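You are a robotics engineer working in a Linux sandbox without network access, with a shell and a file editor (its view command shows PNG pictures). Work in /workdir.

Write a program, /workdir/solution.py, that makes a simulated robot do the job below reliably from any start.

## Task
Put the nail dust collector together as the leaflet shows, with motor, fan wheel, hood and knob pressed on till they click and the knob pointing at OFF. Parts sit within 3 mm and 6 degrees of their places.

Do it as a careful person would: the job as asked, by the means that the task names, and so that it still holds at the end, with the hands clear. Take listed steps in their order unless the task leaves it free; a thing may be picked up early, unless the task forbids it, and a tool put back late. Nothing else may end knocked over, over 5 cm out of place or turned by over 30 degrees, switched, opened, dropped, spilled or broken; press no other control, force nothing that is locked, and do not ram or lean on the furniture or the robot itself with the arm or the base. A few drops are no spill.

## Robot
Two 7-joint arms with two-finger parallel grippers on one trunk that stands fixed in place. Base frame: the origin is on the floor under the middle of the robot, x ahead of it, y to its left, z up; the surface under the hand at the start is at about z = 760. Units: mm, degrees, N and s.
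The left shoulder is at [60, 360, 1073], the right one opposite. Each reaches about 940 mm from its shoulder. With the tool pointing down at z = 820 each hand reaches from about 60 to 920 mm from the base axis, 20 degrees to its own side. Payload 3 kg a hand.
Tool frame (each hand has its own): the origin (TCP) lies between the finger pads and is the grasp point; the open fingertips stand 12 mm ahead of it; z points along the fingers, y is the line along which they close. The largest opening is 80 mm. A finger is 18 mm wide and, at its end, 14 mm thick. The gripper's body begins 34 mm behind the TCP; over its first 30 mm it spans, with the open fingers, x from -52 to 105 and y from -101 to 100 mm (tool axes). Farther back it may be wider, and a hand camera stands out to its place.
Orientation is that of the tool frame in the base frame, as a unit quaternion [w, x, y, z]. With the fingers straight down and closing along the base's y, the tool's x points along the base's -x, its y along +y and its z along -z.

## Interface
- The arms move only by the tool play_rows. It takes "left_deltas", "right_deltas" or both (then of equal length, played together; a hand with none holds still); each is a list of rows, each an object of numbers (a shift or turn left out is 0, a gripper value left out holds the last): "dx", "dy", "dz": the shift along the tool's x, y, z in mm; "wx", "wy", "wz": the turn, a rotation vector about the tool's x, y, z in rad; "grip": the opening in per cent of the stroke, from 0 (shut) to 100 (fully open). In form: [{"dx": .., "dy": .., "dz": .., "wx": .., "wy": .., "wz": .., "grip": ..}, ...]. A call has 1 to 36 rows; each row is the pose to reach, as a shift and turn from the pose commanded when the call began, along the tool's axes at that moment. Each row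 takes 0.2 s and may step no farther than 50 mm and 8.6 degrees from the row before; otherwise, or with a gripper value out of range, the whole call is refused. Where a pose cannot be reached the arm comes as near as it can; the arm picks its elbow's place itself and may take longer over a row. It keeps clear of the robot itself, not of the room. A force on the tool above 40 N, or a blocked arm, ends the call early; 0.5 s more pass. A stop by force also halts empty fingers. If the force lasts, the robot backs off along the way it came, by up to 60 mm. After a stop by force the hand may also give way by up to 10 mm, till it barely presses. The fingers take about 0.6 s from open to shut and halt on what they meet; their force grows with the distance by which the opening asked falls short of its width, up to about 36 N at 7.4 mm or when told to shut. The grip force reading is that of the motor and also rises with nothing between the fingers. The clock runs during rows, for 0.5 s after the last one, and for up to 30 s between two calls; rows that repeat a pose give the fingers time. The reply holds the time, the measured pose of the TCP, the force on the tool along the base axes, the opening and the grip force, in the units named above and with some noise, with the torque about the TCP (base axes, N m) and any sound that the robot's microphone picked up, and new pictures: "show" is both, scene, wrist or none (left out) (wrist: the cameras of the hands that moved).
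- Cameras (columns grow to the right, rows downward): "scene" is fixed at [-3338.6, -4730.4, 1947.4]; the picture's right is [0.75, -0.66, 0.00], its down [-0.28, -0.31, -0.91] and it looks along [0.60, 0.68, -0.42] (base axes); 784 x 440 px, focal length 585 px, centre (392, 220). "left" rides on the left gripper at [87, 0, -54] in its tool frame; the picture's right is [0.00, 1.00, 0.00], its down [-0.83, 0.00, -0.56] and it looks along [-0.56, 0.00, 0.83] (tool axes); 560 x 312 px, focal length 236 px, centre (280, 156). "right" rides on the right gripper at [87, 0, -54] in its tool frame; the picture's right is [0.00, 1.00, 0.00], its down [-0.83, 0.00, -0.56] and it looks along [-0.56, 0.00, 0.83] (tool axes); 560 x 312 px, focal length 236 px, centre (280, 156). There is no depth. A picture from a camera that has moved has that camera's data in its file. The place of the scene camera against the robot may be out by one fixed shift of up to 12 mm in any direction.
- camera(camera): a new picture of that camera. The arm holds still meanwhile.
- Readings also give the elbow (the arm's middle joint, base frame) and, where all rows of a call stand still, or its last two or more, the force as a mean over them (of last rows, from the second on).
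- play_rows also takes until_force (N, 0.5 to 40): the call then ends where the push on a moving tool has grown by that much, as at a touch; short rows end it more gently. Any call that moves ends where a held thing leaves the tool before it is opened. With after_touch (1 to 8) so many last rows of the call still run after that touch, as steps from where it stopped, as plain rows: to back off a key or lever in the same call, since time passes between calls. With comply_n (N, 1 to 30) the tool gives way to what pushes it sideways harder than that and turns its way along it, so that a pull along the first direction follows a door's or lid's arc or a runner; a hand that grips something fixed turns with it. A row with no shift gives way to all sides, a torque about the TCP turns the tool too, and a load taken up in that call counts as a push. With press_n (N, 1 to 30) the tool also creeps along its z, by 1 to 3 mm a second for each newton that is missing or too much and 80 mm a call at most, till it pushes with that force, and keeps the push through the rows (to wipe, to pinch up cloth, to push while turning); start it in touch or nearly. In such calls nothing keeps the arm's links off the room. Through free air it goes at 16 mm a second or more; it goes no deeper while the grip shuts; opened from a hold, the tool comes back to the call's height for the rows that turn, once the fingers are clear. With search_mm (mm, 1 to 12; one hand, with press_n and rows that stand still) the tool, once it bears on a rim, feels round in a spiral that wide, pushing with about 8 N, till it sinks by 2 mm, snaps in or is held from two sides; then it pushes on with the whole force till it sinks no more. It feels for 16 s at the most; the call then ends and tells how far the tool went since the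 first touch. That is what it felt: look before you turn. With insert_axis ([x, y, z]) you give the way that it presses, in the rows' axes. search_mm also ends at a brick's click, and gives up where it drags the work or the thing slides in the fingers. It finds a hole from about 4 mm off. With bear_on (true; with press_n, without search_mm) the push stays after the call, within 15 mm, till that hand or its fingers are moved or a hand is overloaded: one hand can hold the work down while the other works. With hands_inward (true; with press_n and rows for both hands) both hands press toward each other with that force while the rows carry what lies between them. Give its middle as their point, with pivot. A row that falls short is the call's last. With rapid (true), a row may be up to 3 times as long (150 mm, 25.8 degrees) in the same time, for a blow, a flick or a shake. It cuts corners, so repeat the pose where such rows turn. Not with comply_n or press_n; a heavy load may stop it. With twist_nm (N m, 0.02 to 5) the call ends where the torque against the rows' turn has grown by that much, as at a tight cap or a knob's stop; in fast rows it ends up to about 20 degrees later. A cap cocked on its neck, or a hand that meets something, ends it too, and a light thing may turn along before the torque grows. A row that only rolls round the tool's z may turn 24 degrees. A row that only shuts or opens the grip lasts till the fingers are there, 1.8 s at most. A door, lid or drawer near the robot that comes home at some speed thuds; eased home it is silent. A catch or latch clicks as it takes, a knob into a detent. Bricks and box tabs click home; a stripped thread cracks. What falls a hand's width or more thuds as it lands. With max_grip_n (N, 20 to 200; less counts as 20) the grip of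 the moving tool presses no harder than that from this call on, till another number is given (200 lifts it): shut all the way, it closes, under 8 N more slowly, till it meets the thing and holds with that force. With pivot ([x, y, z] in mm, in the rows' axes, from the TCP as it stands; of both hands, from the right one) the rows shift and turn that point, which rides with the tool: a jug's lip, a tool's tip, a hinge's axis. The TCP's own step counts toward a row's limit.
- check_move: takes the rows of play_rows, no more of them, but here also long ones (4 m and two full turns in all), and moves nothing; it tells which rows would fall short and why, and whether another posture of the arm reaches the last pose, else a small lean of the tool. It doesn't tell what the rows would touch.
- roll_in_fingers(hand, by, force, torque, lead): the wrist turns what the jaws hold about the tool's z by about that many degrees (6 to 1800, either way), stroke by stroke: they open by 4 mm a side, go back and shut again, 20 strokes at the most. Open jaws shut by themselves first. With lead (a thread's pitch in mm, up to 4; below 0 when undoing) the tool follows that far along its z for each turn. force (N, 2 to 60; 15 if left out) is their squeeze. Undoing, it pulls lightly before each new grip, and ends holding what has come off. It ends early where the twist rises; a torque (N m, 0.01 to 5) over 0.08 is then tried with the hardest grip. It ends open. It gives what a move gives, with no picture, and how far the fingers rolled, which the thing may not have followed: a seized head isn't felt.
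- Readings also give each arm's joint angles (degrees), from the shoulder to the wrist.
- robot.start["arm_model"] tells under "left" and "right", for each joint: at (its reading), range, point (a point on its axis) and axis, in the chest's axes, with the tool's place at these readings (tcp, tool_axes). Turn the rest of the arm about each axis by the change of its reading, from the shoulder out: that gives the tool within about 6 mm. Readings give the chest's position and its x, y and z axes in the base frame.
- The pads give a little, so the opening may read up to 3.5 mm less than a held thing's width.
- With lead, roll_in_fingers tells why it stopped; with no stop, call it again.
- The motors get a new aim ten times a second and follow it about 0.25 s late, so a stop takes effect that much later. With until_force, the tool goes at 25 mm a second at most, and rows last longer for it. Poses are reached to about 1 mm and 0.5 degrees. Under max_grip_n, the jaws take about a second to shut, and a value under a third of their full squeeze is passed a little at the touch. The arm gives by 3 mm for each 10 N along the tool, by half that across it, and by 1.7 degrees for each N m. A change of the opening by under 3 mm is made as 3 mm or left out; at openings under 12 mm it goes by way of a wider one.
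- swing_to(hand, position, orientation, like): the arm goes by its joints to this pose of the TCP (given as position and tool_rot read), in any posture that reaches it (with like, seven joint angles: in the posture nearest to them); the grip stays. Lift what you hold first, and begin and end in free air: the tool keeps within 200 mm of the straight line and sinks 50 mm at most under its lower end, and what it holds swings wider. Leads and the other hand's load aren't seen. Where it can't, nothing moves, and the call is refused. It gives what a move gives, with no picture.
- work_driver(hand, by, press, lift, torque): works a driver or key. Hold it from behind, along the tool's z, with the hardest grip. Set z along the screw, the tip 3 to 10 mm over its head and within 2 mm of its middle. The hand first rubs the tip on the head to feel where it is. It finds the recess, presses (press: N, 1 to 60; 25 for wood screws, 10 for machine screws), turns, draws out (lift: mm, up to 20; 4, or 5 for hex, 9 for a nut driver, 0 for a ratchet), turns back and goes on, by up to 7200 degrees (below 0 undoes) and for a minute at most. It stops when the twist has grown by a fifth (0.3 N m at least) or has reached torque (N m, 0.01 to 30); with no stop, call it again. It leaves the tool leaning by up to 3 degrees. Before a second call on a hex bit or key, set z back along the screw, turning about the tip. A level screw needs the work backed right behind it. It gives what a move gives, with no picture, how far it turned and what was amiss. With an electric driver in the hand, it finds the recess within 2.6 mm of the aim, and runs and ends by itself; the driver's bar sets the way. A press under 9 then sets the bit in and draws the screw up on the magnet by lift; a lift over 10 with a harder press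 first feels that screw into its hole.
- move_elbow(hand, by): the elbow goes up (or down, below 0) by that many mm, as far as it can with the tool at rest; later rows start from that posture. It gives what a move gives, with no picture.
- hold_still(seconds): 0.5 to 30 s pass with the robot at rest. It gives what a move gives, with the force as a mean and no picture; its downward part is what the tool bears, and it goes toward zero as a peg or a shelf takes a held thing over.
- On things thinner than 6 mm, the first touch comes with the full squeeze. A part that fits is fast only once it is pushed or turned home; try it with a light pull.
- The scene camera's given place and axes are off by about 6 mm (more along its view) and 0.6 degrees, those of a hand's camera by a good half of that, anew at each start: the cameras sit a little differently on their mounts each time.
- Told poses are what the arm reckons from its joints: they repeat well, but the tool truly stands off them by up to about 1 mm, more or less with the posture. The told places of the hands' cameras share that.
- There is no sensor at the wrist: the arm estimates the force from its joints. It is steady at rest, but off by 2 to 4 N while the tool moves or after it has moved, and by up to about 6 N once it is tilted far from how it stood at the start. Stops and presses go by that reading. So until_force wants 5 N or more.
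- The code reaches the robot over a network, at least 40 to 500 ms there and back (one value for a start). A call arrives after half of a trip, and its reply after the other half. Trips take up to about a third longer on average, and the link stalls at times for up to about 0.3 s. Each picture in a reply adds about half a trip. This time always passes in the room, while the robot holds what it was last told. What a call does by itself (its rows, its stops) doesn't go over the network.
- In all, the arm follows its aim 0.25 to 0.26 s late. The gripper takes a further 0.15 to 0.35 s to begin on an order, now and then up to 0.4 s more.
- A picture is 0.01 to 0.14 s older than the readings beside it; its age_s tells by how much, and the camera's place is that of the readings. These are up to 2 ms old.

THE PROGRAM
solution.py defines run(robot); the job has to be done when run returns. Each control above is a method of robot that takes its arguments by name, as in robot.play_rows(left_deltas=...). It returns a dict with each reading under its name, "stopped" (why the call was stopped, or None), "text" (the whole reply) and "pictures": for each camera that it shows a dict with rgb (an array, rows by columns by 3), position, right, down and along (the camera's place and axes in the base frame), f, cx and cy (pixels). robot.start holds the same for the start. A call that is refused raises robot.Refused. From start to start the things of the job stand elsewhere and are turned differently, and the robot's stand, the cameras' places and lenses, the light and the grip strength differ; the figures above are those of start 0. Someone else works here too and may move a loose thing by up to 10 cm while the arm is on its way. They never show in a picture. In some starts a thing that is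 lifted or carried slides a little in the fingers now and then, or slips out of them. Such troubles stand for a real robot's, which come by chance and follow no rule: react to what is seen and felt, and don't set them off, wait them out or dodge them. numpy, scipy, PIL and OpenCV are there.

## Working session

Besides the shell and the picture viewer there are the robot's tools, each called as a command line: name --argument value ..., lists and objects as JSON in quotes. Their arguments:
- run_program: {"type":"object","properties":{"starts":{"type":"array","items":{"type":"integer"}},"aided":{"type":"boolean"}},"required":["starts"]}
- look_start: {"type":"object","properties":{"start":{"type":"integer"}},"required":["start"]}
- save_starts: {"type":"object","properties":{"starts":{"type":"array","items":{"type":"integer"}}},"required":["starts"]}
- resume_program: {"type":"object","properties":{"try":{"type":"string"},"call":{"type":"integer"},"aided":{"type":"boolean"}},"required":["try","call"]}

Start 0 reads:
clock: 0.0
left_position: [562.1, 120.5, 1079.8]
left_tool_rot: [0.0, 0.0, 1.0, 0.0]
left_wrist_force: [0.0, 0.0, 0.0]
left_ft_torque: [0.0, 0.0, 0.0]
left_width: 80.0
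left_finger_force: 0.0
left_joint angles: [21.1, 1.1, 4.4, 115.9, -0.1, 63.0, 25.5]
left_elbow: [140.1, 322.1, 1387.0]
right_position: [555.6, -295.0, 1126.6]
right_tool_rot: [0.0, -0.001, 1.0, 0.0]
right_wrist_force: [0.0, 0.0, 0.0]
right_ft_torque: [0.0, 0.0, 0.0]
right_width: 80.0
right_finger_force: 0.0
right_joint angles: [2.9, -10.4, 4.3, 122.0, 0.8, 68.3, 6.8]
right_elbow: [84.1, -353.0, 1399.0]
chest position: [0.0, -0.1, 1073.1]
chest axes: [[1.0, 0.0, 0.0], [0.0, 1.0, 0.0], [0.0, 0.0, 1.0]]
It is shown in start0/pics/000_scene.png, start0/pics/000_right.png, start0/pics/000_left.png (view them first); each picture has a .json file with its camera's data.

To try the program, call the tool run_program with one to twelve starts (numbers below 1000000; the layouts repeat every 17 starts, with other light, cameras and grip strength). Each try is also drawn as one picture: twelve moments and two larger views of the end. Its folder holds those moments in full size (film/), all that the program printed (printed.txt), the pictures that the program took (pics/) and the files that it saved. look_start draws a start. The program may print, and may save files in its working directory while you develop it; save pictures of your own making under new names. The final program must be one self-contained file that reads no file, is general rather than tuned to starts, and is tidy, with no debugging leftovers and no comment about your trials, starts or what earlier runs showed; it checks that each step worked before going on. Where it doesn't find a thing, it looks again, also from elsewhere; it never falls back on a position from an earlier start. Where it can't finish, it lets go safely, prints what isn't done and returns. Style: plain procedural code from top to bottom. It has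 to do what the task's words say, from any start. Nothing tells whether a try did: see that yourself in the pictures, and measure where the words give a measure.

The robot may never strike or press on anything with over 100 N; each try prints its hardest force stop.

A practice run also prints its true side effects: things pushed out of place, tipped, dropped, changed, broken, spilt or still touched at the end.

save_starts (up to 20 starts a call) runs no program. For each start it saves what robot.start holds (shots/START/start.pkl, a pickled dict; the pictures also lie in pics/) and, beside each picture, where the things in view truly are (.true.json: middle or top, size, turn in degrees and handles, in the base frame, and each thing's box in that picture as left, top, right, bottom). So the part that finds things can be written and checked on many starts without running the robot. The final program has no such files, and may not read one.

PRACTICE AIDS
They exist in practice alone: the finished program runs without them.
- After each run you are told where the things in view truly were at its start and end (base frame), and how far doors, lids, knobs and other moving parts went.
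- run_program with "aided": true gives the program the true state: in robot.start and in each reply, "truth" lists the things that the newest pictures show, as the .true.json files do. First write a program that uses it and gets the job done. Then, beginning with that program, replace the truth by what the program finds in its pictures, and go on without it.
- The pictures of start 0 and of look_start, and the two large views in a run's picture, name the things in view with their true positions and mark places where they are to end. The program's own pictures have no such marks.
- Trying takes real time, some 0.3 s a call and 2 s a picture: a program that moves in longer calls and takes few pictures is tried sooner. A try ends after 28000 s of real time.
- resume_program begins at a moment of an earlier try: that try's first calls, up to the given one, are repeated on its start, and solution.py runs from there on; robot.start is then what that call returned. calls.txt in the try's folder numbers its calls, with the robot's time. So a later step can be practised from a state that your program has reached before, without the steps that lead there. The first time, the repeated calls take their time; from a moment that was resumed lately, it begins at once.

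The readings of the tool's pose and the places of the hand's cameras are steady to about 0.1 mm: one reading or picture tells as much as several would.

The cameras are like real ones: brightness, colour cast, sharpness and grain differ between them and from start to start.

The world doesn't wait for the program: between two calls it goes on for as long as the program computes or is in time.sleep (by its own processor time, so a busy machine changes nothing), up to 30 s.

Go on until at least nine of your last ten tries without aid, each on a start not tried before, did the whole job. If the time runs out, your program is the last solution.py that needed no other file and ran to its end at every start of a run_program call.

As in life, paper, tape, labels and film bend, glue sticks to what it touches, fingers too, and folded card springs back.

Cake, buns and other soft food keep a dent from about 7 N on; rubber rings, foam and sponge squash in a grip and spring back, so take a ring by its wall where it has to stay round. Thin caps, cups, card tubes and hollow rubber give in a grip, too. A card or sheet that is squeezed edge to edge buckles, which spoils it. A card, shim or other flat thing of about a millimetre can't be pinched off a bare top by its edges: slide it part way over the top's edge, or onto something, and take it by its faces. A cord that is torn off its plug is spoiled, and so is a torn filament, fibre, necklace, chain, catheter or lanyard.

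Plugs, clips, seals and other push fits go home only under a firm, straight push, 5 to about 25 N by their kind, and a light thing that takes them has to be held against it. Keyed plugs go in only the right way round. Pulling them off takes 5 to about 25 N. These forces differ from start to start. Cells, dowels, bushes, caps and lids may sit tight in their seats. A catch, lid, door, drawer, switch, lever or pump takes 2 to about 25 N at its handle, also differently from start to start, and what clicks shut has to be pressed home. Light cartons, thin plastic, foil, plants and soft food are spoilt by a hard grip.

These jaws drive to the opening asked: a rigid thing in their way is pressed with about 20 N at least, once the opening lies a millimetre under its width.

```bash
cd /workdir; ls -laR . | head -50; for f in start0/pics/*.json; do echo $f; cat $f; echo; done; nproc; python3 -V
```

```text
.:
total 16
drwxr-xr-x  4 agent agent 4096 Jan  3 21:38 .
drwxr-xr-x 22 root  root  4096 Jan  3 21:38 ..
drwxr-xr-x  2 agent agent 4096 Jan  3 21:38 pics
drwxr-xr-x  3 agent agent 4096 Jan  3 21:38 start0

./pics:
total 8
drwxr-xr-x 2 agent agent 4096 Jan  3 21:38 .
drwxr-xr-x 4 agent agent 4096 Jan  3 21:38 ..

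./start0:
total 12
drwxr-xr-x 3 agent agent 4096 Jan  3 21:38 .
drwxr-xr-x 4 agent agent 4096 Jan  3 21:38 ..
drwxr-xr-x 2 agent agent 4096 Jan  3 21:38 pics

./start0/pics:
total 1384
drwxr-xr-x 2 agent agent   4096 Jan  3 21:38 .
drwxr-xr-x 3 agent agent   4096 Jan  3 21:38 ..
-rw-r--r-- 1 agent agent    191 Jan  1  1970 000_left.json
-rw-r--r-- 1 agent agent 359547 Jan  1  1970 000_left.png
-rw-r--r-- 1 agent agent    194 Jan  1  1970 000_right.json
-rw-r--r-- 1 agent agent 353865 Jan  1  1970 000_right.png
-rw-r--r-- 1 agent agent    197 Jan  1  1970 000_scene.json
-rw-r--r-- 1 agent agent 678404 Jan  1  1970 000_scene.png
start0/pics/000_left.json
{"position": [475.6, 120.1, 1132.7], "right": [0.0005, 1.0, -0.0008], "down": [0.8268, 0.0, 0.5625], "along": [0.5625, -0.0009, -0.8268], "f": 235.8, "cx": 280.0, "cy": 156.0, "age_s": 0.028}
start0/pics/000_right.json
{"position": [469.2, -294.9, 1180.7], "right": [-0.0008, 1.0, -0.0002], "down": [0.8268, 0.0008, 0.5625], "along": [0.5625, 0.0004, -0.8268], "f": 235.8, "cx": 280.0, "cy": 156.0, "age_s": 0.02}
start0/pics/000_scene.json
{"position": [-3338.6, -4730.4, 1947.4], "right": [0.7513, -0.66, 0.0], "down": [-0.276, -0.3142, -0.9083], "along": [0.5995, 0.6824, -0.4183], "f": 584.6, "cx": 392.0, "cy": 220.0, "age_s": 0.044}
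2
Python 3.13.15
```

View /workdir/start0/pics/000_scene.png

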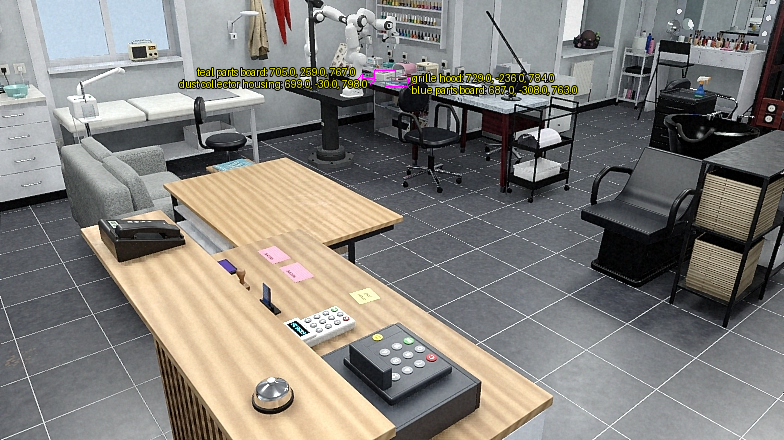

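View /workdir/start0/pics/000_right.png

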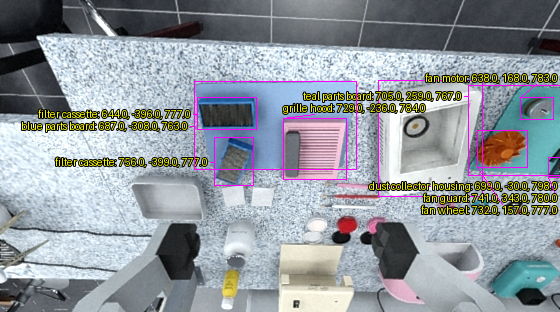

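View /workdir/start0/pics/000_left.png

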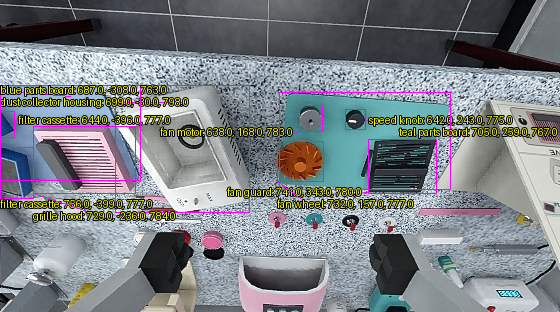

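save_starts --starts '[0,1,2,3,4,5,6,7,8,9,10,11,12,13,14,15,16]'

```text
shots/0: start.pkl, pics/000_scene.true.json, pics/000_right.true.json, pics/000_left.true.json
shots/1: start.pkl, pics/000_scene.true.json, pics/000_right.true.json, pics/000_left.true.json
shots/2: start.pkl, pics/000_scene.true.json, pics/000_right.true.json, pics/000_left.true.json
shots/3: start.pkl, pics/000_scene.true.json, pics/000_right.true.json, pics/000_left.true.json
shots/4: start.pkl, pics/000_scene.true.json, pics/000_right.true.json, pics/000_left.true.json
shots/5: start.pkl, pics/000_scene.true.json, pics/000_right.true.json, pics/000_left.true.json
shots/6: start.pkl, pics/000_scene.true.json, pics/000_right.true.json, pics/000_left.true.json
shots/7: start.pkl, pics/000_scene.true.json, pics/000_right.true.json, pics/000_left.true.json
shots/8: start.pkl, pics/000_scene.true.json, pics/000_right.true.json, pics/000_left.true.json
shots/9: start.pkl, pics/000_scene.true.json, pics/000_right.true.json, pics/000_left.true.json
shots/10: start.pkl, pics/000_scene.true.json, pics/000_right.true.json, pics/000_left.true.json
shots/11: start.pkl, pics/000_scene.true.json, pics/000_right.true.json, pics/000_left.true.json
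shots/12: start.pkl, pics/000_scene.true.json, pics/000_right.true.json, pics/000_left.true.json
shots/13: start.pkl, pics/000_scene.true.json, pics/000_right.true.json, pics/000_left.true.json
shots/14: start.pkl, pics/000_scene.true.json, pics/000_right.true.json, pics/000_left.true.json
shots/15: start.pkl, pics/000_scene.true.json, pics/000_right.true.json, pics/000_left.true.json
shots/16: start.pkl, pics/000_scene.true.json, pics/000_right.true.json, pics/000_left.true.json
```

look_start --start 1

```text
clock: 0.0
left_position: [434.3, 391.6, 1061.9]
left_tool_rot: [0.0, 0.001, 1.0, 0.0]
left_wrist_force: [0.0, 0.0, 0.0]
left_ft_torque: [0.0, 0.0, 0.0]
left_width: 80.1
left_finger_force: 0.0
left_joint angles: [-6.4, -30.0, 1.5, 149.8, 0.9, 60.3, -5.6]
left_elbow: [-25.8, 348.0, 1387.9]
right_position: [671.4, -103.3, 1119.3]
right_tool_rot: [0.0, 0.0, 1.0, 0.0]
right_wrist_force: [0.0, 0.0, 0.0]
right_ft_torque: [0.0, 0.0, 0.0]
right_width: 80.1
right_finger_force: 0.1
right_joint angles: [19.0, 19.4, 4.6, 85.2, -1.6, 75.4, 23.7]
right_elbow: [231.0, -294.0, 1344.1]
chest position: [-0.1, -0.0, 1073.1]
chest axes: [[1.0, -0.0003, 0.0], [0.0003, 1.0, 0.0], [0.0, 0.0, 1.0]]
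pictures: runs/002_start1/pics/000_scene.png, runs/002_start1/pics/000_right.png, runs/002_start1/pics/000_left.png
```

```bash
cd /workdir; ls shots/0 shots/0/pics; for f in shots/0/pics/*.true.json; do echo $f; cat $f; echo; done; python3 -c "
import pickle
s=pickle.load(open('shots/0/start.pkl','rb'))
for k,v in s.items():
    if k!='pictures': print(k,':',v)
print({k:{a:(b if a!='rgb' else b.shape) for a,b in v.items()} for k,v in s['pictures'].items()})
"
```

```text
shots/0:
pics
start.pkl

shots/0/pics:
000_left.json
000_left.png
000_left.true.json
000_right.json
000_right.png
000_right.true.json
000_scene.json
000_scene.png
000_scene.true.json
shots/0/pics/000_left.true.json
{"time_s": 0.0, "things": [{"name": "dust collector housing", "centre": [699.0, -30.0, 798.0], "size": [199.0, 140.0, 76.0], "yaw": 13.0, "tilt": 0, "foot_top_z": [760.0, 836.0], "box": [115, 85, 249, 212]}, {"name": "fan guard", "centre": [741.0, 343.0, 780.0], "size": [121.0, 101.0, 15.0], "yaw": -174.0, "tilt": 6, "foot_top_z": [766.0, 794.0], "box": [368, 139, 436, 193]}, {"name": "filter cassette", "centre": [644.0, -396.0, 777.0], "size": [52.0, 100.0, 22.0], "yaw": 0.0, "tilt": 0, "foot_top_z": [766.0, 788.0], "box": [0, 111, 14, 137]}, {"name": "filter cassette", "centre": [756.0, -399.0, 777.0], "size": [52.0, 100.0, 22.0], "yaw": 65.0, "tilt": 0, "foot_top_z": [766.0, 788.0], "box": [0, 147, 33, 198]}, {"name": "fan motor", "centre": [638.0, 168.0, 783.0], "size": [36.0, 36.0, 34.0], "yaw": -94.0, "tilt": 0, "foot_top_z": [766.0, 800.0], "box": [299, 105, 322, 131]}, {"name": "fan wheel", "centre": [732.0, 157.0, 777.0], "size": [86.0, 86.0, 21.0], "yaw": 131.0, "tilt": 0, "foot_top_z": [766.0, 787.0], "box": [277, 141, 323, 181]}, {"name": "grille hood", "centre": [729.0, -236.0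, 784.0], "size": [136.0, 116.0, 35.0], "yaw": 0.0, "tilt": 0, "foot_top_z": [766.0, 801.0], "box": [33, 126, 135, 193]}, {"name": "speed knob", "centre": [642.0, 243.0, 775.0], "size": [28.0, 28.0, 16.0], "yaw": -4.0, "tilt": 0, "foot_top_z": [766.0, 783.0], "box": [345, 109, 365, 129]}, {"name": "teal parts board", "centre": [705.0, 259.0, 767.0], "size": [270.0, 190.0, 13.0], "yaw": -94.0, "tilt": 0, "foot_top_z": [760.0, 773.0], "box": [279, 92, 450, 189]}, {"name": "blue parts board", "centre": [687.0, -308.0, 763.0], "size": [290.0, 190.0, 6.0], "yaw": -90.0, "tilt": 0, "foot_top_z": [760.0, 766.0], "box": [0, 85, 140, 180]}]}
shots/0/pics/000_right.true.json
{"time_s": 0.0, "things": [{"name": "dust collector housing", "centre": [699.0, -30.0, 798.0], "size": [199.0, 140.0, 76.0], "yaw": 13.0, "tilt": 0, "foot_top_z": [760.0, 836.0], "box": [378, 80, 482, 196]}, {"name": "fan guard", "centre": [741.0, 343.0, 780.0], "size": [121.0, 101.0, 15.0], "yaw": -174.0, "tilt": 6, "foot_top_z": [766.0, 794.0], "box": [548, 157, 560, 177]}, {"name": "filter cassette", "centre": [644.0, -396.0, 777.0], "size": [52.0, 100.0, 22.0], "yaw": 0.0, "tilt": 0, "foot_top_z": [766.0, 788.0], "box": [197, 97, 256, 129]}, {"name": "filter cassette", "centre": [756.0, -399.0, 777.0], "size": [52.0, 100.0, 22.0], "yaw": 65.0, "tilt": 0, "foot_top_z": [766.0, 788.0], "box": [214, 137, 253, 185]}, {"name": "fan motor", "centre": [638.0, 168.0, 783.0], "size": [36.0, 36.0, 34.0], "yaw": -94.0, "tilt": 0, "foot_top_z": [766.0, 800.0], "box": [520, 97, 553, 119]}, {"name": "fan wheel", "centre": [732.0, 157.0, 777.0], "size": [86.0, 86.0, 21.0], "yaw": 131.0, "tilt": 0, "foot_top_z": [766.0, 787.0], "box": [477, 130, 527, 167]}, {"name": "grille hood", "centre": [729.0, -236.0, 784.0], "size":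 [136.0, 116.0, 35.0], "yaw": 0.0, "tilt": 0, "foot_top_z": [766.0, 801.0], "box": [283, 118, 346, 179]}, {"name": "speed knob", "centre": [642.0, 243.0, 775.0], "size": [28.0, 28.0, 16.0], "yaw": -4.0, "tilt": 0, "foot_top_z": [766.0, 783.0]}, {"name": "teal parts board", "centre": [705.0, 259.0, 767.0], "size": [270.0, 190.0, 13.0], "yaw": -94.0, "tilt": 0, "foot_top_z": [760.0, 773.0], "box": [468, 85, 560, 175]}, {"name": "blue parts board", "centre": [687.0, -308.0, 763.0], "size": [290.0, 190.0, 6.0], "yaw": -90.0, "tilt": 0, "foot_top_z": [760.0, 766.0], "box": [194, 81, 356, 169]}]}
shots/0/pics/000_scene.true.json
{"time_s": 0.0, "things": [{"name": "dust collector housing", "centre": [699.0, -30.0, 798.0], "size": [199.0, 140.0, 76.0], "yaw": 13.0, "tilt": 0, "foot_top_z": [760.0, 836.0], "box": [374, 70, 395, 81]}, {"name": "fan guard", "centre": [741.0, 343.0, 780.0], "size": [121.0, 101.0, 15.0], "yaw": -174.0, "tilt": 6, "foot_top_z": [766.0, 794.0]}, {"name": "filter cassette", "centre": [644.0, -396.0, 777.0], "size": [52.0, 100.0, 22.0], "yaw": 0.0, "tilt": 0, "foot_top_z": [766.0, 788.0]}, {"name": "filter cassette", "centre": [756.0, -399.0, 777.0], "size": [52.0, 100.0, 22.0], "yaw": 65.0, "tilt": 0, "foot_top_z": [766.0, 788.0]}, {"name": "fan motor", "centre": [638.0, 168.0, 783.0], "size": [36.0, 36.0, 34.0], "yaw": -94.0, "tilt": 0, "foot_top_z": [766.0, 800.0]}, {"name": "fan wheel", "centre": [732.0, 157.0, 777.0], "size": [86.0, 86.0, 21.0], "yaw": 131.0, "tilt": 0, "foot_top_z": [766.0, 787.0]}, {"name": "grille hood", "centre": [729.0, -236.0, 784.0], "size": [136.0, 116.0, 35.0], "yaw": 0.0, "tilt": 0, "foot_top_z": [766.0, 801.0], "box": [391, 77, 408, 83]}, {"name": "speed knob", "centre": [642.0, 243.0, 775.0], "size": [28.0, 28.0, 16.0],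 "yaw": -4.0, "tilt": 0, "foot_top_z": [766.0, 783.0]}, {"name": "teal parts board", "centre": [705.0, 259.0, 767.0], "size": [270.0, 190.0, 13.0], "yaw": -94.0, "tilt": 0, "foot_top_z": [760.0, 773.0], "box": [362, 73, 374, 78]}, {"name": "blue parts board", "centre": [687.0, -308.0, 763.0], "size": [290.0, 190.0, 6.0], "yaw": -90.0, "tilt": 0, "foot_top_z": [760.0, 766.0], "box": [385, 81, 407, 86]}]}
stopped : None
text : clock: 0.0
left_position: [562.1, 120.5, 1079.8]
left_tool_rot: [0.0, 0.0, 1.0, 0.0]
left_wrist_force: [0.0, 0.0, 0.0]
left_ft_torque: [0.0, 0.0, 0.0]
left_width: 80.0
left_finger_force: 0.0
left_joint angles: [21.1, 1.1, 4.4, 115.9, -0.1, 63.0, 25.5]
left_elbow: [140.1, 322.1, 1387.0]
right_position: [555.6, -295.0, 1126.6]
right_tool_rot: [0.0, -0.001, 1.0, 0.0]
right_wrist_force: [0.0, 0.0, 0.0]
right_ft_torque: [0.0, 0.0, 0.0]
right_width: 80.0
right_finger_force: 0.0
right_joint angles: [2.9, -10.4, 4.3, 122.0, 0.8, 68.3, 6.8]
right_elbow: [84.1, -353.0, 1399.0]
chest position: [0.0, -0.1, 1073.1]
chest axes: [[1.0, 0.0, 0.0], [0.0, 1.0, 0.0], [0.0, 0.0, 1.0]]
clock : 0.0
left_position : [562.1, 120.5, 1079.8]
left_tool_rot : [0.0, 0.0, 1.0, 0.0]
left_wrist_force : [0.0, 0.0, 0.0]
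left_ft_torque : [0.0, 0.0, 0.0]
left_width : 80.0
left_finger_force : 0.0
left_joint angles : [21.1, 1.1, 4.4, 115.9, -0.1, 63.0, 25.5]
left_elbow : [140.1, 322.1, 1387.0]
right_position : [555.6, -295.0, 1126.6]
right_tool_rot : [0.0, -0.001, 1.0, 0.0]
right_wrist_force : [0.0, 0.0, 0.0]
right_ft_torque : [0.0, 0.0, 0.0]
right_width : 80.0
right_finger_force : 0.0
right_joint angles : [2.9, -10.4, 4.3, 122.0, 0.8, 68.3, 6.8]
right_elbow : [84.1, -353.0, 1399.0]
chest position : [0.0, -0.1, 1073.1]
chest axes : [[1.0, 0.0, 0.0], [0.0, 1.0, 0.0], [0.0, 0.0, 1.0]]
arm_model : {'left': {'at': [21.1, 1.12, 4.4, 115.86, -0.06, 62.99, 25.52], 'range': [[-164.0, 164.0], [-99.0, 99.0], [-164.0, 164.0], [6.0, 174.0], [-164.0, 164.0], [-33.0, 179.0], [-209.0, 119.0]], 'point': [[60.0, 360.0, 0.0], [60.0, 360.0, 0.0], [65.8, 357.8, 315.9], [140.2, 322.3, 314.3], [482.8, 158.7, 213.7], [482.8, 158.7, 213.7], [562.3, 120.7, 106.8]], 'axis': [[0.0, 0.0, -1.0], [0.3599, 0.933, 0.0], [-0.0182, 0.007, -0.9998], [0.4305, 0.9026, -0.0015], [-0.8041, 0.3843, 0.4535], [0.4309, 0.9024, -0.0005], [-0.0004, 0.0008, 1.0]], 'slides': [False, False, False, False, False, False, False], 'tcp': [562.3, 120.6, 6.8], 'tool_axes': [[-1.0, 0.0, -0.0004], [0.0, 1.0, -0.0008], [0.0004, -0.0008, -1.0]]}, 'right': {'at': [2.92, -10.36, 4.29, 122.01, 0.8, 68.3, 6.77], 'range': [[-164.0, 164.0], [-99.0, 99.0], [-164.0, 164.0], [6.0, 174.0], [-164.0, 164.0], [-33.0, 179.0], [-209.0, 119.0]], 'point': [[60.0, -360.0, 0.0], [60.0, -360.0, 0.0], [3.3, -362.9, 310.8], [83.8, -352.6, 325.6], [468.2, -305.3, 260.5], [468.2, -305.3, 260.5], [555.6, -294.9, 153.5]], 'axis': [[0.0, 0.0, 1.0], [-0.051, 0.9987, 0.0], [-0.1796, -0.0092, 0.9837], [-0.1243, 0.9922, -0.0134], [0.9227, 0.1106, -0.3693], [-0.1192, 0.9929, -0.0004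], [0.0006, -0.0004, -1.0]], 'slides': [False, False, False, False, False, False, False], 'tcp': [555.7, -294.9, 53.5], 'tool_axes': [[-1.0, -0.0012, -0.0006], [-0.0012, 1.0, -0.0004], [0.0006, -0.0004, -1.0]]}}
{'scene': {'position': array([-3338.6, -4730.4,  1947.4]), 'right': array([ 0.7513, -0.66  ,  0.    ]), 'down': array([-0.276 , -0.3142, -0.9083]), 'along': array([ 0.5995,  0.6824, -0.4183]), 'f': 584.6, 'cx': 392.0, 'cy': 220.0, 'age_s': 0.044, 'rgb': (440, 784, 3)}, 'right': {'position': array([ 469.2, -294.9, 1180.7]), 'right': array([-8.e-04,  1.e+00, -2.e-04]), 'down': array([8.268e-01, 8.000e-04, 5.625e-01]), 'along': array([ 5.625e-01,  4.000e-04, -8.268e-01]), 'f': 235.8, 'cx': 280.0, 'cy': 156.0, 'age_s': 0.02, 'rgb': (312, 560, 3)}, 'left': {'position': array([ 475.6,  120.1, 1132.7]), 'right': array([ 5.e-04,  1.e+00, -8.e-04]), 'down': array([0.8268, 0.    , 0.5625]), 'along': array([ 0.5625, -0.0009, -0.8268]), 'f': 235.8, 'cx': 280.0, 'cy': 156.0, 'age_s': 0.028, 'rgb': (312, 560, 3)}}
```

View /workdir/runs/002_start1/pics/000_right.png

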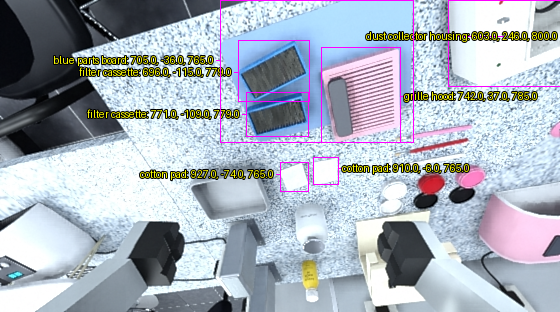

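View /workdir/runs/002_start1/pics/000_left.png

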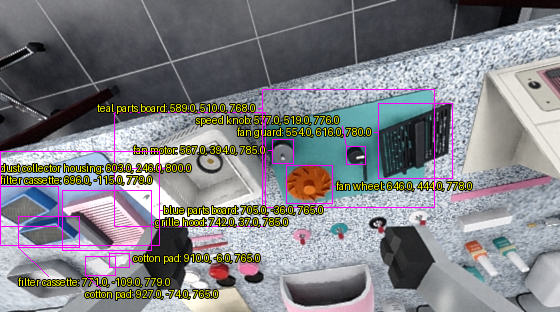

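View /workdir/runs/002_start1/pics/000_scene.png

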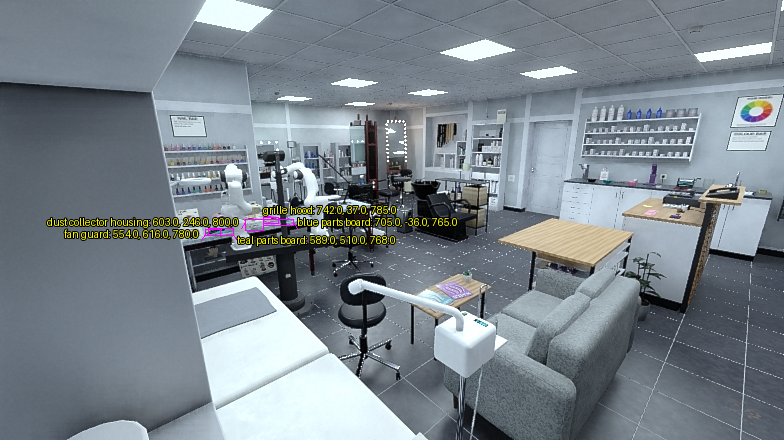

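```bash
cd /workdir; mkdir -p dev out; cat > dev/survey.py <<'E'
import json,pickle,glob,numpy as np,cv2
for s in range(17):
    T={}
    for f in glob.glob(f'shots/{s}/pics/*.true.json'):
        for t in json.load(open(f))['things']:
            T[(t['name'],tuple(t['centre']))]=t
    st=pickle.load(open(f'shots/{s}/start.pkl','rb'))
    print('--',s,st['left_position'],st['right_position'],st['pictures']['left']['f'],st['pictures']['right']['f'],st['pictures']['left']['rgb'].shape, st['chest position'])
    for k,t in sorted(T.items()):
        if 'cotton' in t['name']: continue
        print('  ',t['name'][:14].ljust(14),[int(x) for x in t['centre']],[int(x) for x in t['size']],t['yaw'],t['tilt'],[int(x) for x in t['foot_top_z']],{a:b for a,b in t.items() if a not in('name','centre','size','yaw','tilt','foot_top_z','box')} or '')
E
python3 dev/survey.py
python3 - <<'E'
import pickle,numpy as np,cv2
for g,ss in enumerate([range(0,6),range(6,12),range(12,17)]):
    rows=[]
    for s in ss:
        st=pickle.load(open(f'/workdir/shots/{s}/start.pkl','rb'))
        rows.append(np.hstack([st['pictures'][c]['rgb'][::-1,::-1] for c in('left','right')]))
    cv2.imwrite(f'/workdir/out/sheet{g}.png',np.vstack(rows)[:,:,::-1])
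E
```

```text
-- 0 [562.1, 120.5, 1079.8] [555.6, -295.0, 1126.6] 235.8 235.8 (312, 560, 3) [0.0, -0.1, 1073.1]
   blue parts boa [687, -308, 763] [290, 190, 6] -90.0 0 [760, 766] 
   dust collector [699, -30, 798] [199, 140, 76] 13.0 0 [760, 836] 
   fan guard      [741, 343, 780] [121, 101, 15] -174.0 6 [766, 794] 
   fan motor      [638, 168, 783] [36, 36, 34] -94.0 0 [766, 800] 
   fan wheel      [732, 157, 777] [86, 86, 21] 131.0 0 [766, 787] 
   filter cassett [644, -396, 777] [52, 100, 22] 0.0 0 [766, 788] 
   filter cassett [756, -399, 777] [52, 100, 22] 65.0 0 [766, 788] 
   grille hood    [729, -236, 784] [136, 116, 35] 0.0 0 [766, 801] 
   speed knob     [642, 243, 775] [28, 28, 16] -4.0 0 [766, 783] 
   teal parts boa [705, 259, 767] [270, 190, 13] -94.0 0 [760, 773] 
-- 1 [434.3, 391.6, 1061.9] [671.4, -103.3, 1119.3] 235.8 235.8 (312, 560, 3) [-0.1, -0.0, 1073.1]
   blue parts boa [705, -36, 765] [290, 190, 6] -74.0 0 [762, 768] 
   dust collector [603, 246, 800] [199, 140, 76] -64.0 0 [762, 838] 
   fan guard      [554, 616, 780] [121, 101, 15] -71.0 10 [762, 799] 
   fan motor      [567, 394, 785] [36, 36, 34] -127.0 0 [768, 802] 
   fan wheel      [646, 444, 778] [86, 86, 21] -76.0 0 [768, 789] 
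   filter cassett [696, -115, 779] [52, 100, 22] 27.0 0 [768, 790] 
   filter cassett [771, -109, 779] [52, 100, 22] 16.0 0 [768, 790] 
   grille hood    [742, 37, 785] [136, 116, 35] 17.0 0 [768, 803] 
   speed knob     [577, 519, 776] [28, 28, 16] -167.0 0 [768, 784] 
   teal parts boa [589, 510, 768] [270, 190, 13] -76.0 0 [762, 775] 
-- 2 [614.4, 32.4, 1125.9] [391.7, -391.6, 1061.2] 235.8 235.8 (312, 560, 3) [-0.2, 0.1, 1073.0]
   blue parts boa [553, -395, 767] [290, 190, 6] -103.0 0 [764, 770] 
   dust collector [622, -164, 802] [199, 140, 76] 161.0 0 [764, 840] 
   fan guard      [727, 197, 785] [121, 101, 15] -11.0 0 [777, 792] 
   fan motor      [609, -14, 784] [36, 36, 34] 12.0 11 [763, 805] 
   fan wheel      [720, 32, 781] [86, 86, 21] -23.0 0 [770, 791] 
   filter cassett [477, -398, 781] [52, 100, 22] -148.0 0 [770, 792] 
   filter cassett [627, -491, 781] [52, 100, 22] 1.0 0 [770, 793] 
   grille hood    [640, -339, 788] [136, 116, 35] -24.0 0 [770, 806] 
   practice nail  [839, -32, 776] [40, 40, 22] -106.0 0 [765, 787] 
   practice nail  [859, 51, 776] [40, 40, 22] -100.0 0 [765, 787] 
   speed knob     [617, 171, 779] [28, 28, 16] 7.0 0 [770, 787] 
   teal parts boa [672, 131, 771] [270, 190, 13] -100.0 0 [764, 777] 
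-- 3 [524.5, 434.2, 1067.5] [427.5, -562.6, 1089.5] 235.8 235.8 (312, 560, 3) [0.1, -0.0, 1073.0]
   dust collector [665, 269, 806] [199, 140, 76] -169.0 0 [768, 844] 
   fan guard      [580, 587, 787] [121, 101, 15] 85.0 6 [774, 799] 
   fan motor      [597, 374, 791] [36, 36, 34] 29.0 0 [774, 808] 
   fan wheel      [684, 427, 784] [86, 86, 21] -75.0 0 [774, 795] 
   filter cassett [714, -141, 785] [52, 100, 22] -16.0 0 [774, 796] 
   filter cassett [822, -109, 785] [52, 100, 22] 13.0 0 [774, 796] 
   grille hood    [811, 103, 790] [136, 116, 35] -63.0 3 [768, 812] 
   practice nail  [801, 590, 779] [40, 40, 22] -72.0 0 [768, 790] 
   practice nail  [823, 508, 779] [40, 40, 22] -71.0 0 [768, 790] 
   practice nail  [844, 426, 779] [40, 40, 22] -77.0 0 [768, 790] 
   speed knob     [570, 457, 782] [28, 28, 16] 15.0 0 [774, 790] 
   teal parts boa [625, 492, 774] [270, 190, 13] -75.0 0 [768, 781] 
-- 4 [532.9, 371.8, 1085.1] [579.9, -134.9, 1042.6] 235.8 235.8 (312, 560, 3) [0.2, 0.0, 1072.7]
   blue parts boa [756, -35, 755] [290, 190, 6] -80.0 0 [752, 758] 
   dust collector [690, 256, 790] [199, 140, 76] -76.0 0 [752, 828] 
   fan guard      [619, 563, 773] [121, 101, 15] -76.0 0 [765, 780] 
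   fan motor      [569, 416, 775] [36, 36, 34] -152.0 0 [758, 792] 
   fan wheel      [679, 446, 769] [86, 86, 21] 27.0 0 [758, 779] 
   filter cassett [692, -117, 769] [52, 100, 22] -68.0 0 [758, 780] 
   filter cassett [849, -98, 769] [52, 100, 22] 119.0 0 [758, 780] 
   grille hood    [704, 22, 776] [136, 116, 35] 38.0 0 [758, 793] 
   practice nail  [804, 510, 763] [40, 40, 22] -72.0 0 [752, 774] 
   practice nail  [825, 427, 763] [40, 40, 22] -78.0 0 [752, 774] 
   speed knob     [540, 507, 766] [28, 28, 16] -145.0 0 [758, 775] 
   teal parts boa [607, 496, 759] [270, 190, 13] -76.0 0 [752, 765] 
-- 5 [616.2, 154.6, 1064.5] [453.3, -259.4, 1047.3] 235.8 235.8 (312, 560, 3) [-0.1, 0.2, 1072.9]
   blue parts boa [685, -358, 755] [290, 190, 6] -106.0 0 [752, 758] 
   dust collector [756, -81, 790] [199, 140, 76] -102.0 0 [752, 828] 
   fan guard      [799, 287, 765] [121, 101, 15] 70.0 0 [758, 773] 
   fan motor      [747, 95, 775] [36, 36, 34] -104.0 0 [758, 792] 
   fan wheel      [844, 108, 768] [86, 86, 21] 127.0 0 [758, 779] 
   filter cassett [605, -428, 769] [52, 100, 22] -99.0 0 [758, 780] 
   filter cassett [702, -454, 769] [52, 100, 22] -16.0 0 [758, 780] 
   grille hood    [695, -287, 775] [136, 116, 35] 113.0 0 [758, 793] 
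   speed knob     [763, 168, 766] [28, 28, 16] -14.0 0 [758, 774] 
   teal parts boa [828, 172, 758] [270, 190, 13] -104.0 0 [752, 765] 
-- 6 [618.0, 129.7, 1054.0] [561.1, -373.4, 1098.7] 235.8 235.8 (312, 560, 3) [0.0, -0.0, 1073.0]
   blue parts boa [606, -257, 766] [290, 190, 6] -99.0 0 [763, 769] 
   dust collector [668, 15, 801] [199, 140, 76] -93.0 0 [763, 839] 
   fan guard      [714, 369, 784] [121, 101, 15] 92.0 0 [776, 791] 
   fan motor      [626, 191, 786] [36, 36, 34] 13.0 0 [769, 803] 
   fan wheel      [708, 201, 780] [86, 86, 21] -95.0 0 [769, 790] 
   filter cassett [534, -345, 780] [52, 100, 22] -96.0 0 [769, 791] 
   filter cassett [634, -351, 780] [52, 100, 22] -9.0 0 [769, 791] 
   gel brush      [768, -93, 768] [140, 9, 9] -99.0 4 [763, 773] 
   gel brush      [802, -97, 768] [140, 9, 9] -96.0 4 [763, 773] 
   grille hood    [689, -215, 787] [136, 116, 35] -86.0 0 [769, 804] 
   practice nail  [847, 144, 774] [40, 40, 22] -99.0 0 [763, 785] 
   practice nail  [857, 229, 774] [40, 40, 22] -93.0 0 [763, 785] 
   speed knob     [626, 249, 778] [28, 28, 16] 90.0 0 [769, 786] 
   teal parts boa [675, 282, 770] [270, 190, 13] -95.0 0 [763, 776] 
-- 7 [615.7, 285.5, 1133.9] [482.5, -199.7, 1034.9] 235.8 235.8 (312, 560, 3) [-0.1, -0.0, 1073.1]
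   blue parts boa [657, -134, 767] [290, 190, 6] -91.0 0 [764, 770] 
   dust collector [664, 124, 802] [199, 140, 76] 170.0 0 [764, 840] 
   fan guard      [776, 423, 779] [121, 101, 15] 89.0 9 [764, 795] 
   fan motor      [624, 251, 787] [36, 36, 34] 169.0 0 [770, 804] 
   fan wheel      [722, 296, 781] [86, 86, 21] -91.0 0 [770, 791] 
   filter cassett [587, -213, 781] [52, 100, 22] -155.0 0 [770, 792] 
   filter cassett [733, -213, 781] [52, 100, 22] -141.0 0 [770, 792] 
   grille hood    [658, -61, 788] [136, 116, 35] 150.0 0 [770, 805] 
   practice nail  [864, 242, 775] [40, 40, 22] -94.0 0 [764, 786] 
   practice nail  [867, 326, 775] [40, 40, 22] -88.0 0 [764, 786] 
   speed knob     [645, 366, 778] [28, 28, 16] -84.0 0 [770, 787] 
   teal parts boa [683, 374, 771] [270, 190, 13] -91.0 0 [764, 777] 
-- 8 [556.3, 240.7, 1082.9] [626.2, -238.6, 1087.7] 235.8 235.8 (312, 560, 3) [0.1, -0.1, 1073.0]
   blue parts boa [689, -125, 753] [290, 190, 6] -85.0 0 [750, 756] 
   dust collector [668, 162, 788] [199, 140, 76] -86.0 0 [750, 826] 
   fan guard      [720, 499, 767] [121, 101, 15] 100.0 8 [750, 783] 
   fan motor      [573, 345, 773] [36, 36, 34] -90.0 0 [756, 790] 
   fan wheel      [673, 362, 767] [86, 86, 21] -90.0 0 [756, 777] 
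   filter cassett [654, -217, 767] [52, 100, 22] 5.0 0 [756, 778] 
   filter cassett [759, -197, 767] [52, 100, 22] 56.0 0 [756, 778] 
   gel brush      [824, 89, 755] [140, 9, 9] -84.0 4 [750, 760] 
   grille hood    [683, -60, 774] [136, 116, 35] -1.0 0 [756, 791] 
   practice nail  [838, 339, 761] [40, 40, 22] -84.0 0 [750, 772] 
   speed knob     [571, 420, 765] [28, 28, 16] 0.0 0 [756, 773] 
   teal parts boa [633, 440, 757] [270, 190, 13] -90.0 0 [750, 763] 
-- 9 [505.5, 140.0, 1102.0] [565.4, -362.9, 1097.8] 235.8 235.8 (312, 560, 3) [0.1, 0.0, 1072.9]
   blue parts boa [642, -261, 763] [290, 190, 6] -85.0 0 [760, 766] 
   dust collector [657, 25, 798] [199, 140, 76] -96.0 0 [760, 836] 
   fan guard      [649, 396, 778] [121, 101, 15] -85.0 10 [760, 797] 
   fan motor      [571, 188, 783] [36, 36, 34] -90.0 0 [766, 800] 
   fan wheel      [657, 215, 776] [86, 86, 21] -22.0 0 [766, 787] 
   filter cassett [564, -338, 777] [52, 100, 22] -81.0 0 [766, 788] 
   filter cassett [693, -344, 777] [52, 100, 22] 5.0 0 [766, 788] 
   grille hood    [604, -190, 783] [136, 116, 35] -61.0 0 [766, 801] 
   instrument tra [827, -512, 775] [150, 120, 30] -90.0 0 [760, 790] 
   speed knob     [569, 263, 774] [28, 28, 16] 0.0 0 [766, 782] 
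   teal parts boa [631, 283, 766] [270, 190, 13] -90.0 0 [760, 773] 
-- 10 [448.3, 467.0, 1076.2] [407.6, 48.1, 1063.5] 235.8 235.8 (312, 560, 3) [0.1, 0.0, 1073.1]
   blue parts boa [661, 279, 755] [290, 190, 6] -50.0 0 [752, 758] 
   dust collector [431, 449, 790] [199, 140, 76] -42.0 0 [752, 828] 
   fan guard      [306, 801, 768] [121, 101, 15] 122.0 8 [752, 784] 
   fan wheel      [371, 654, 769] [86, 86, 21] -47.0 0 [758, 779] 
   filter cassett [684, 184, 769] [52, 100, 22] 40.0 0 [758, 780] 
   filter cassett [750, 239, 769] [52, 100, 22] 40.0 0 [758, 780] 
   gel brush      [644, 517, 757] [140, 9, 9] -49.0 4 [752, 762] 
   gel brush      [669, 540, 757] [140, 9, 9] -45.0 4 [752, 762] 
   gel brush      [693, 563, 757] [140, 9, 9] -47.0 4 [752, 762] 
   grille hood    [594, 302, 776] [136, 116, 35] -160.0 0 [758, 793] 
   pink gel pot   [677, 672, 761] [52, 52, 18] -47.0 0 [752, 770] 
   practice nail  [513, 730, 763] [40, 40, 22] -49.0 0 [752, 774] 
   red polish pot [732, 613, 761] [52, 52, 18] -47.0 0 [752, 770] 
   teal parts boa [288, 684, 759] [270, 190, 13] -47.0 0 [752, 765] 
-- 11 [626.4, 203.2, 1052.9] [572.6, -357.4, 1036.7] 235.8 235.8 (312, 560, 3) [-0.0, 0.2, 1073.0]
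   blue parts boa [625, -259, 769] [290, 190, 6] -96.0 0 [766, 772] 
   dust collector [618, 27, 804] [199, 140, 76] -92.0 0 [766, 842] 
   fan guard      [634, 362, 785] [121, 101, 15] -107.0 5 [772, 798] 
   fan motor      [619, 190, 789] [36, 36, 34] -81.0 0 [772, 806] 
   fan wheel      [715, 223, 782] [86, 86, 21] -81.0 0 [772, 793] 
   filter cassett [573, -342, 783] [52, 100, 22] -6.0 0 [772, 794] 
   filter cassett [659, -351, 783] [52, 100, 22] -6.0 0 [772, 794] 
   grille hood    [685, -203, 789] [136, 116, 35] 30.0 0 [772, 807] 
   instrument tra [826, -509, 781] [150, 120, 30] -92.0 0 [766, 796] 
   practice nail  [855, 165, 777] [40, 40, 22] -95.0 0 [766, 788] 
   practice nail  [859, 250, 777] [40, 40, 22] -89.0 0 [766, 788] 
   practice nail  [862, 335, 777] [40, 40, 22] -89.0 0 [766, 788] 
   speed knob     [628, 239, 780] [28, 28, 16] -80.0 0 [772, 788] 
   teal parts boa [664, 293, 772] [270, 190, 13] -81.0 0 [766, 779] 
-- 12 [432.7, 553.3, 1130.9] [456.0, -389.3, 1094.8] 235.8 235.8 (312, 560, 3) [-0.0, -0.2, 1072.9]
   blue parts boa [696, -394, 765] [290, 190, 6] -104.0 0 [762, 768] 
   dust collector [749, -113, 800] [199, 140, 76] -6.0 0 [762, 838] 
   fan guard      [879, 222, 780] [121, 101, 15] -11.0 10 [762, 797] 
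   fan motor      [742, 44, 785] [36, 36, 34] 69.0 0 [768, 802] 
   fan wheel      [832, 32, 779] [86, 86, 21] -106.0 0 [768, 789] 
   filter cassett [610, -480, 779] [52, 100, 22] 27.0 0 [768, 790] 
   filter cassett [738, -505, 779] [52, 100, 22] -162.0 0 [768, 790] 
   grille hood    [703, -319, 786] [136, 116, 35] -52.0 0 [768, 803] 
   speed knob     [750, 116, 777] [28, 28, 16] -16.0 0 [768, 785] 
-- 13 [516.6, 114.5, 1080.0] [445.6, -276.7, 1077.8] 235.8 235.8 (312, 560, 3) [0.1, 0.2, 1073.1]
   blue parts boa [746, -279, 765] [290, 190, 6] -96.0 0 [762, 768] 
   dust collector [782, -14, 800] [199, 140, 76] -94.0 0 [762, 838] 
   fan guard      [831, 336, 783] [121, 101, 15] 127.0 0 [775, 790] 
   fan motor      [739, 144, 785] [36, 36, 34] 12.0 0 [768, 802] 
   fan wheel      [835, 172, 779] [86, 86, 21] -91.0 0 [768, 789] 
   filter cassett [672, -357, 779] [52, 100, 22] 64.0 0 [768, 790] 
   filter cassett [825, -370, 779] [52, 100, 22] -42.0 0 [768, 790] 
   grille hood    [731, -205, 786] [136, 116, 35] 80.0 0 [768, 803] 
   speed knob     [734, 231, 776] [28, 28, 16] -1.0 0 [768, 785] 
   teal parts boa [796, 251, 769] [270, 190, 13] -91.0 0 [762, 775] 
-- 14 [418.9, 427.5, 1097.2] [408.0, -50.7, 1080.3] 235.8 235.8 (312, 560, 3) [0.1, -0.1, 1073.1]
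   dust collector [665, 336, 795] [199, 140, 76] -72.0 0 [757, 833] 
   fan guard      [576, 683, 776] [121, 101, 15] -157.0 6 [763, 790] 
   fan motor      [590, 498, 780] [36, 36, 34] -70.0 0 [763, 797] 
   fan wheel      [678, 548, 773] [86, 86, 21] -70.0 0 [763, 784] 
   filter cassett [679, -33, 774] [52, 100, 22] -140.0 0 [763, 785] 
   filter cassett [796, -25, 774] [52, 100, 22] 17.0 0 [763, 785] 
   grille hood    [729, 115, 780] [136, 116, 35] -73.0 0 [763, 798] 
   speed knob     [561, 549, 771] [28, 28, 16] -29.0 0 [763, 779] 
   teal parts boa [614, 607, 763] [270, 190, 13] -70.0 0 [757, 770] 
-- 15 [421.6, 321.4, 1050.9] [566.3, -153.7, 1079.5] 235.8 235.8 (312, 560, 3) [0.1, 0.0, 1072.9]
   blue parts boa [663, -61, 765] [290, 190, 6] -83.0 0 [762, 768] 
   dust collector [655, 227, 800] [199, 140, 76] -88.0 0 [762, 838] 
   fan guard      [663, 573, 778] [121, 101, 15] 14.0 8 [762, 794] 
   fan motor      [557, 381, 785] [36, 36, 34] 3.0 0 [768, 802] 
   fan wheel      [640, 452, 779] [86, 86, 21] -75.0 0 [768, 789] 
   filter cassett [593, -142, 779] [52, 100, 22] -9.0 0 [768, 790] 
   filter cassett [716, -143, 779] [52, 100, 22] 7.0 0 [768, 790] 
   grille hood    [675, 7, 786] [136, 116, 35] -83.0 0 [768, 803] 
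   instrument tra [867, -279, 777] [150, 120, 30] -84.0 0 [762, 792] 
   speed knob     [558, 448, 777] [28, 28, 16] -12.0 0 [768, 785] 
   teal parts boa [582, 518, 769] [270, 190, 13] -75.0 0 [762, 775] 
-- 16 [625.6, 267.6, 1083.3] [497.4, -231.6, 1046.1] 235.8 235.8 (312, 560, 3) [0.0, 0.1, 1072.9]
   blue parts boa [750, -236, 766] [290, 190, 6] -90.0 0 [763, 769] 
   dust collector [771, 52, 801] [199, 140, 76] 14.0 0 [763, 839] 
   fan guard      [858, 368, 783] [121, 101, 15] -102.0 0 [776, 791] 
   fan motor      [739, 233, 786] [36, 36, 34] -102.0 0 [769, 803] 
   fan wheel      [841, 229, 779] [86, 86, 21] -102.0 0 [769, 790] 
   filter cassett [674, -308, 780] [52, 100, 22] 109.0 0 [769, 791] 
   filter cassett [826, -323, 780] [52, 100, 22] 179.0 0 [769, 791] 
   grille hood    [770, -170, 786] [136, 116, 35] -90.0 0 [769, 804] 
   speed knob     [770, 345, 777] [28, 28, 16] 162.0 0 [769, 785] 
   teal parts boa [818, 313, 769] [270, 190, 13] -102.0 0 [763, 776] 
```

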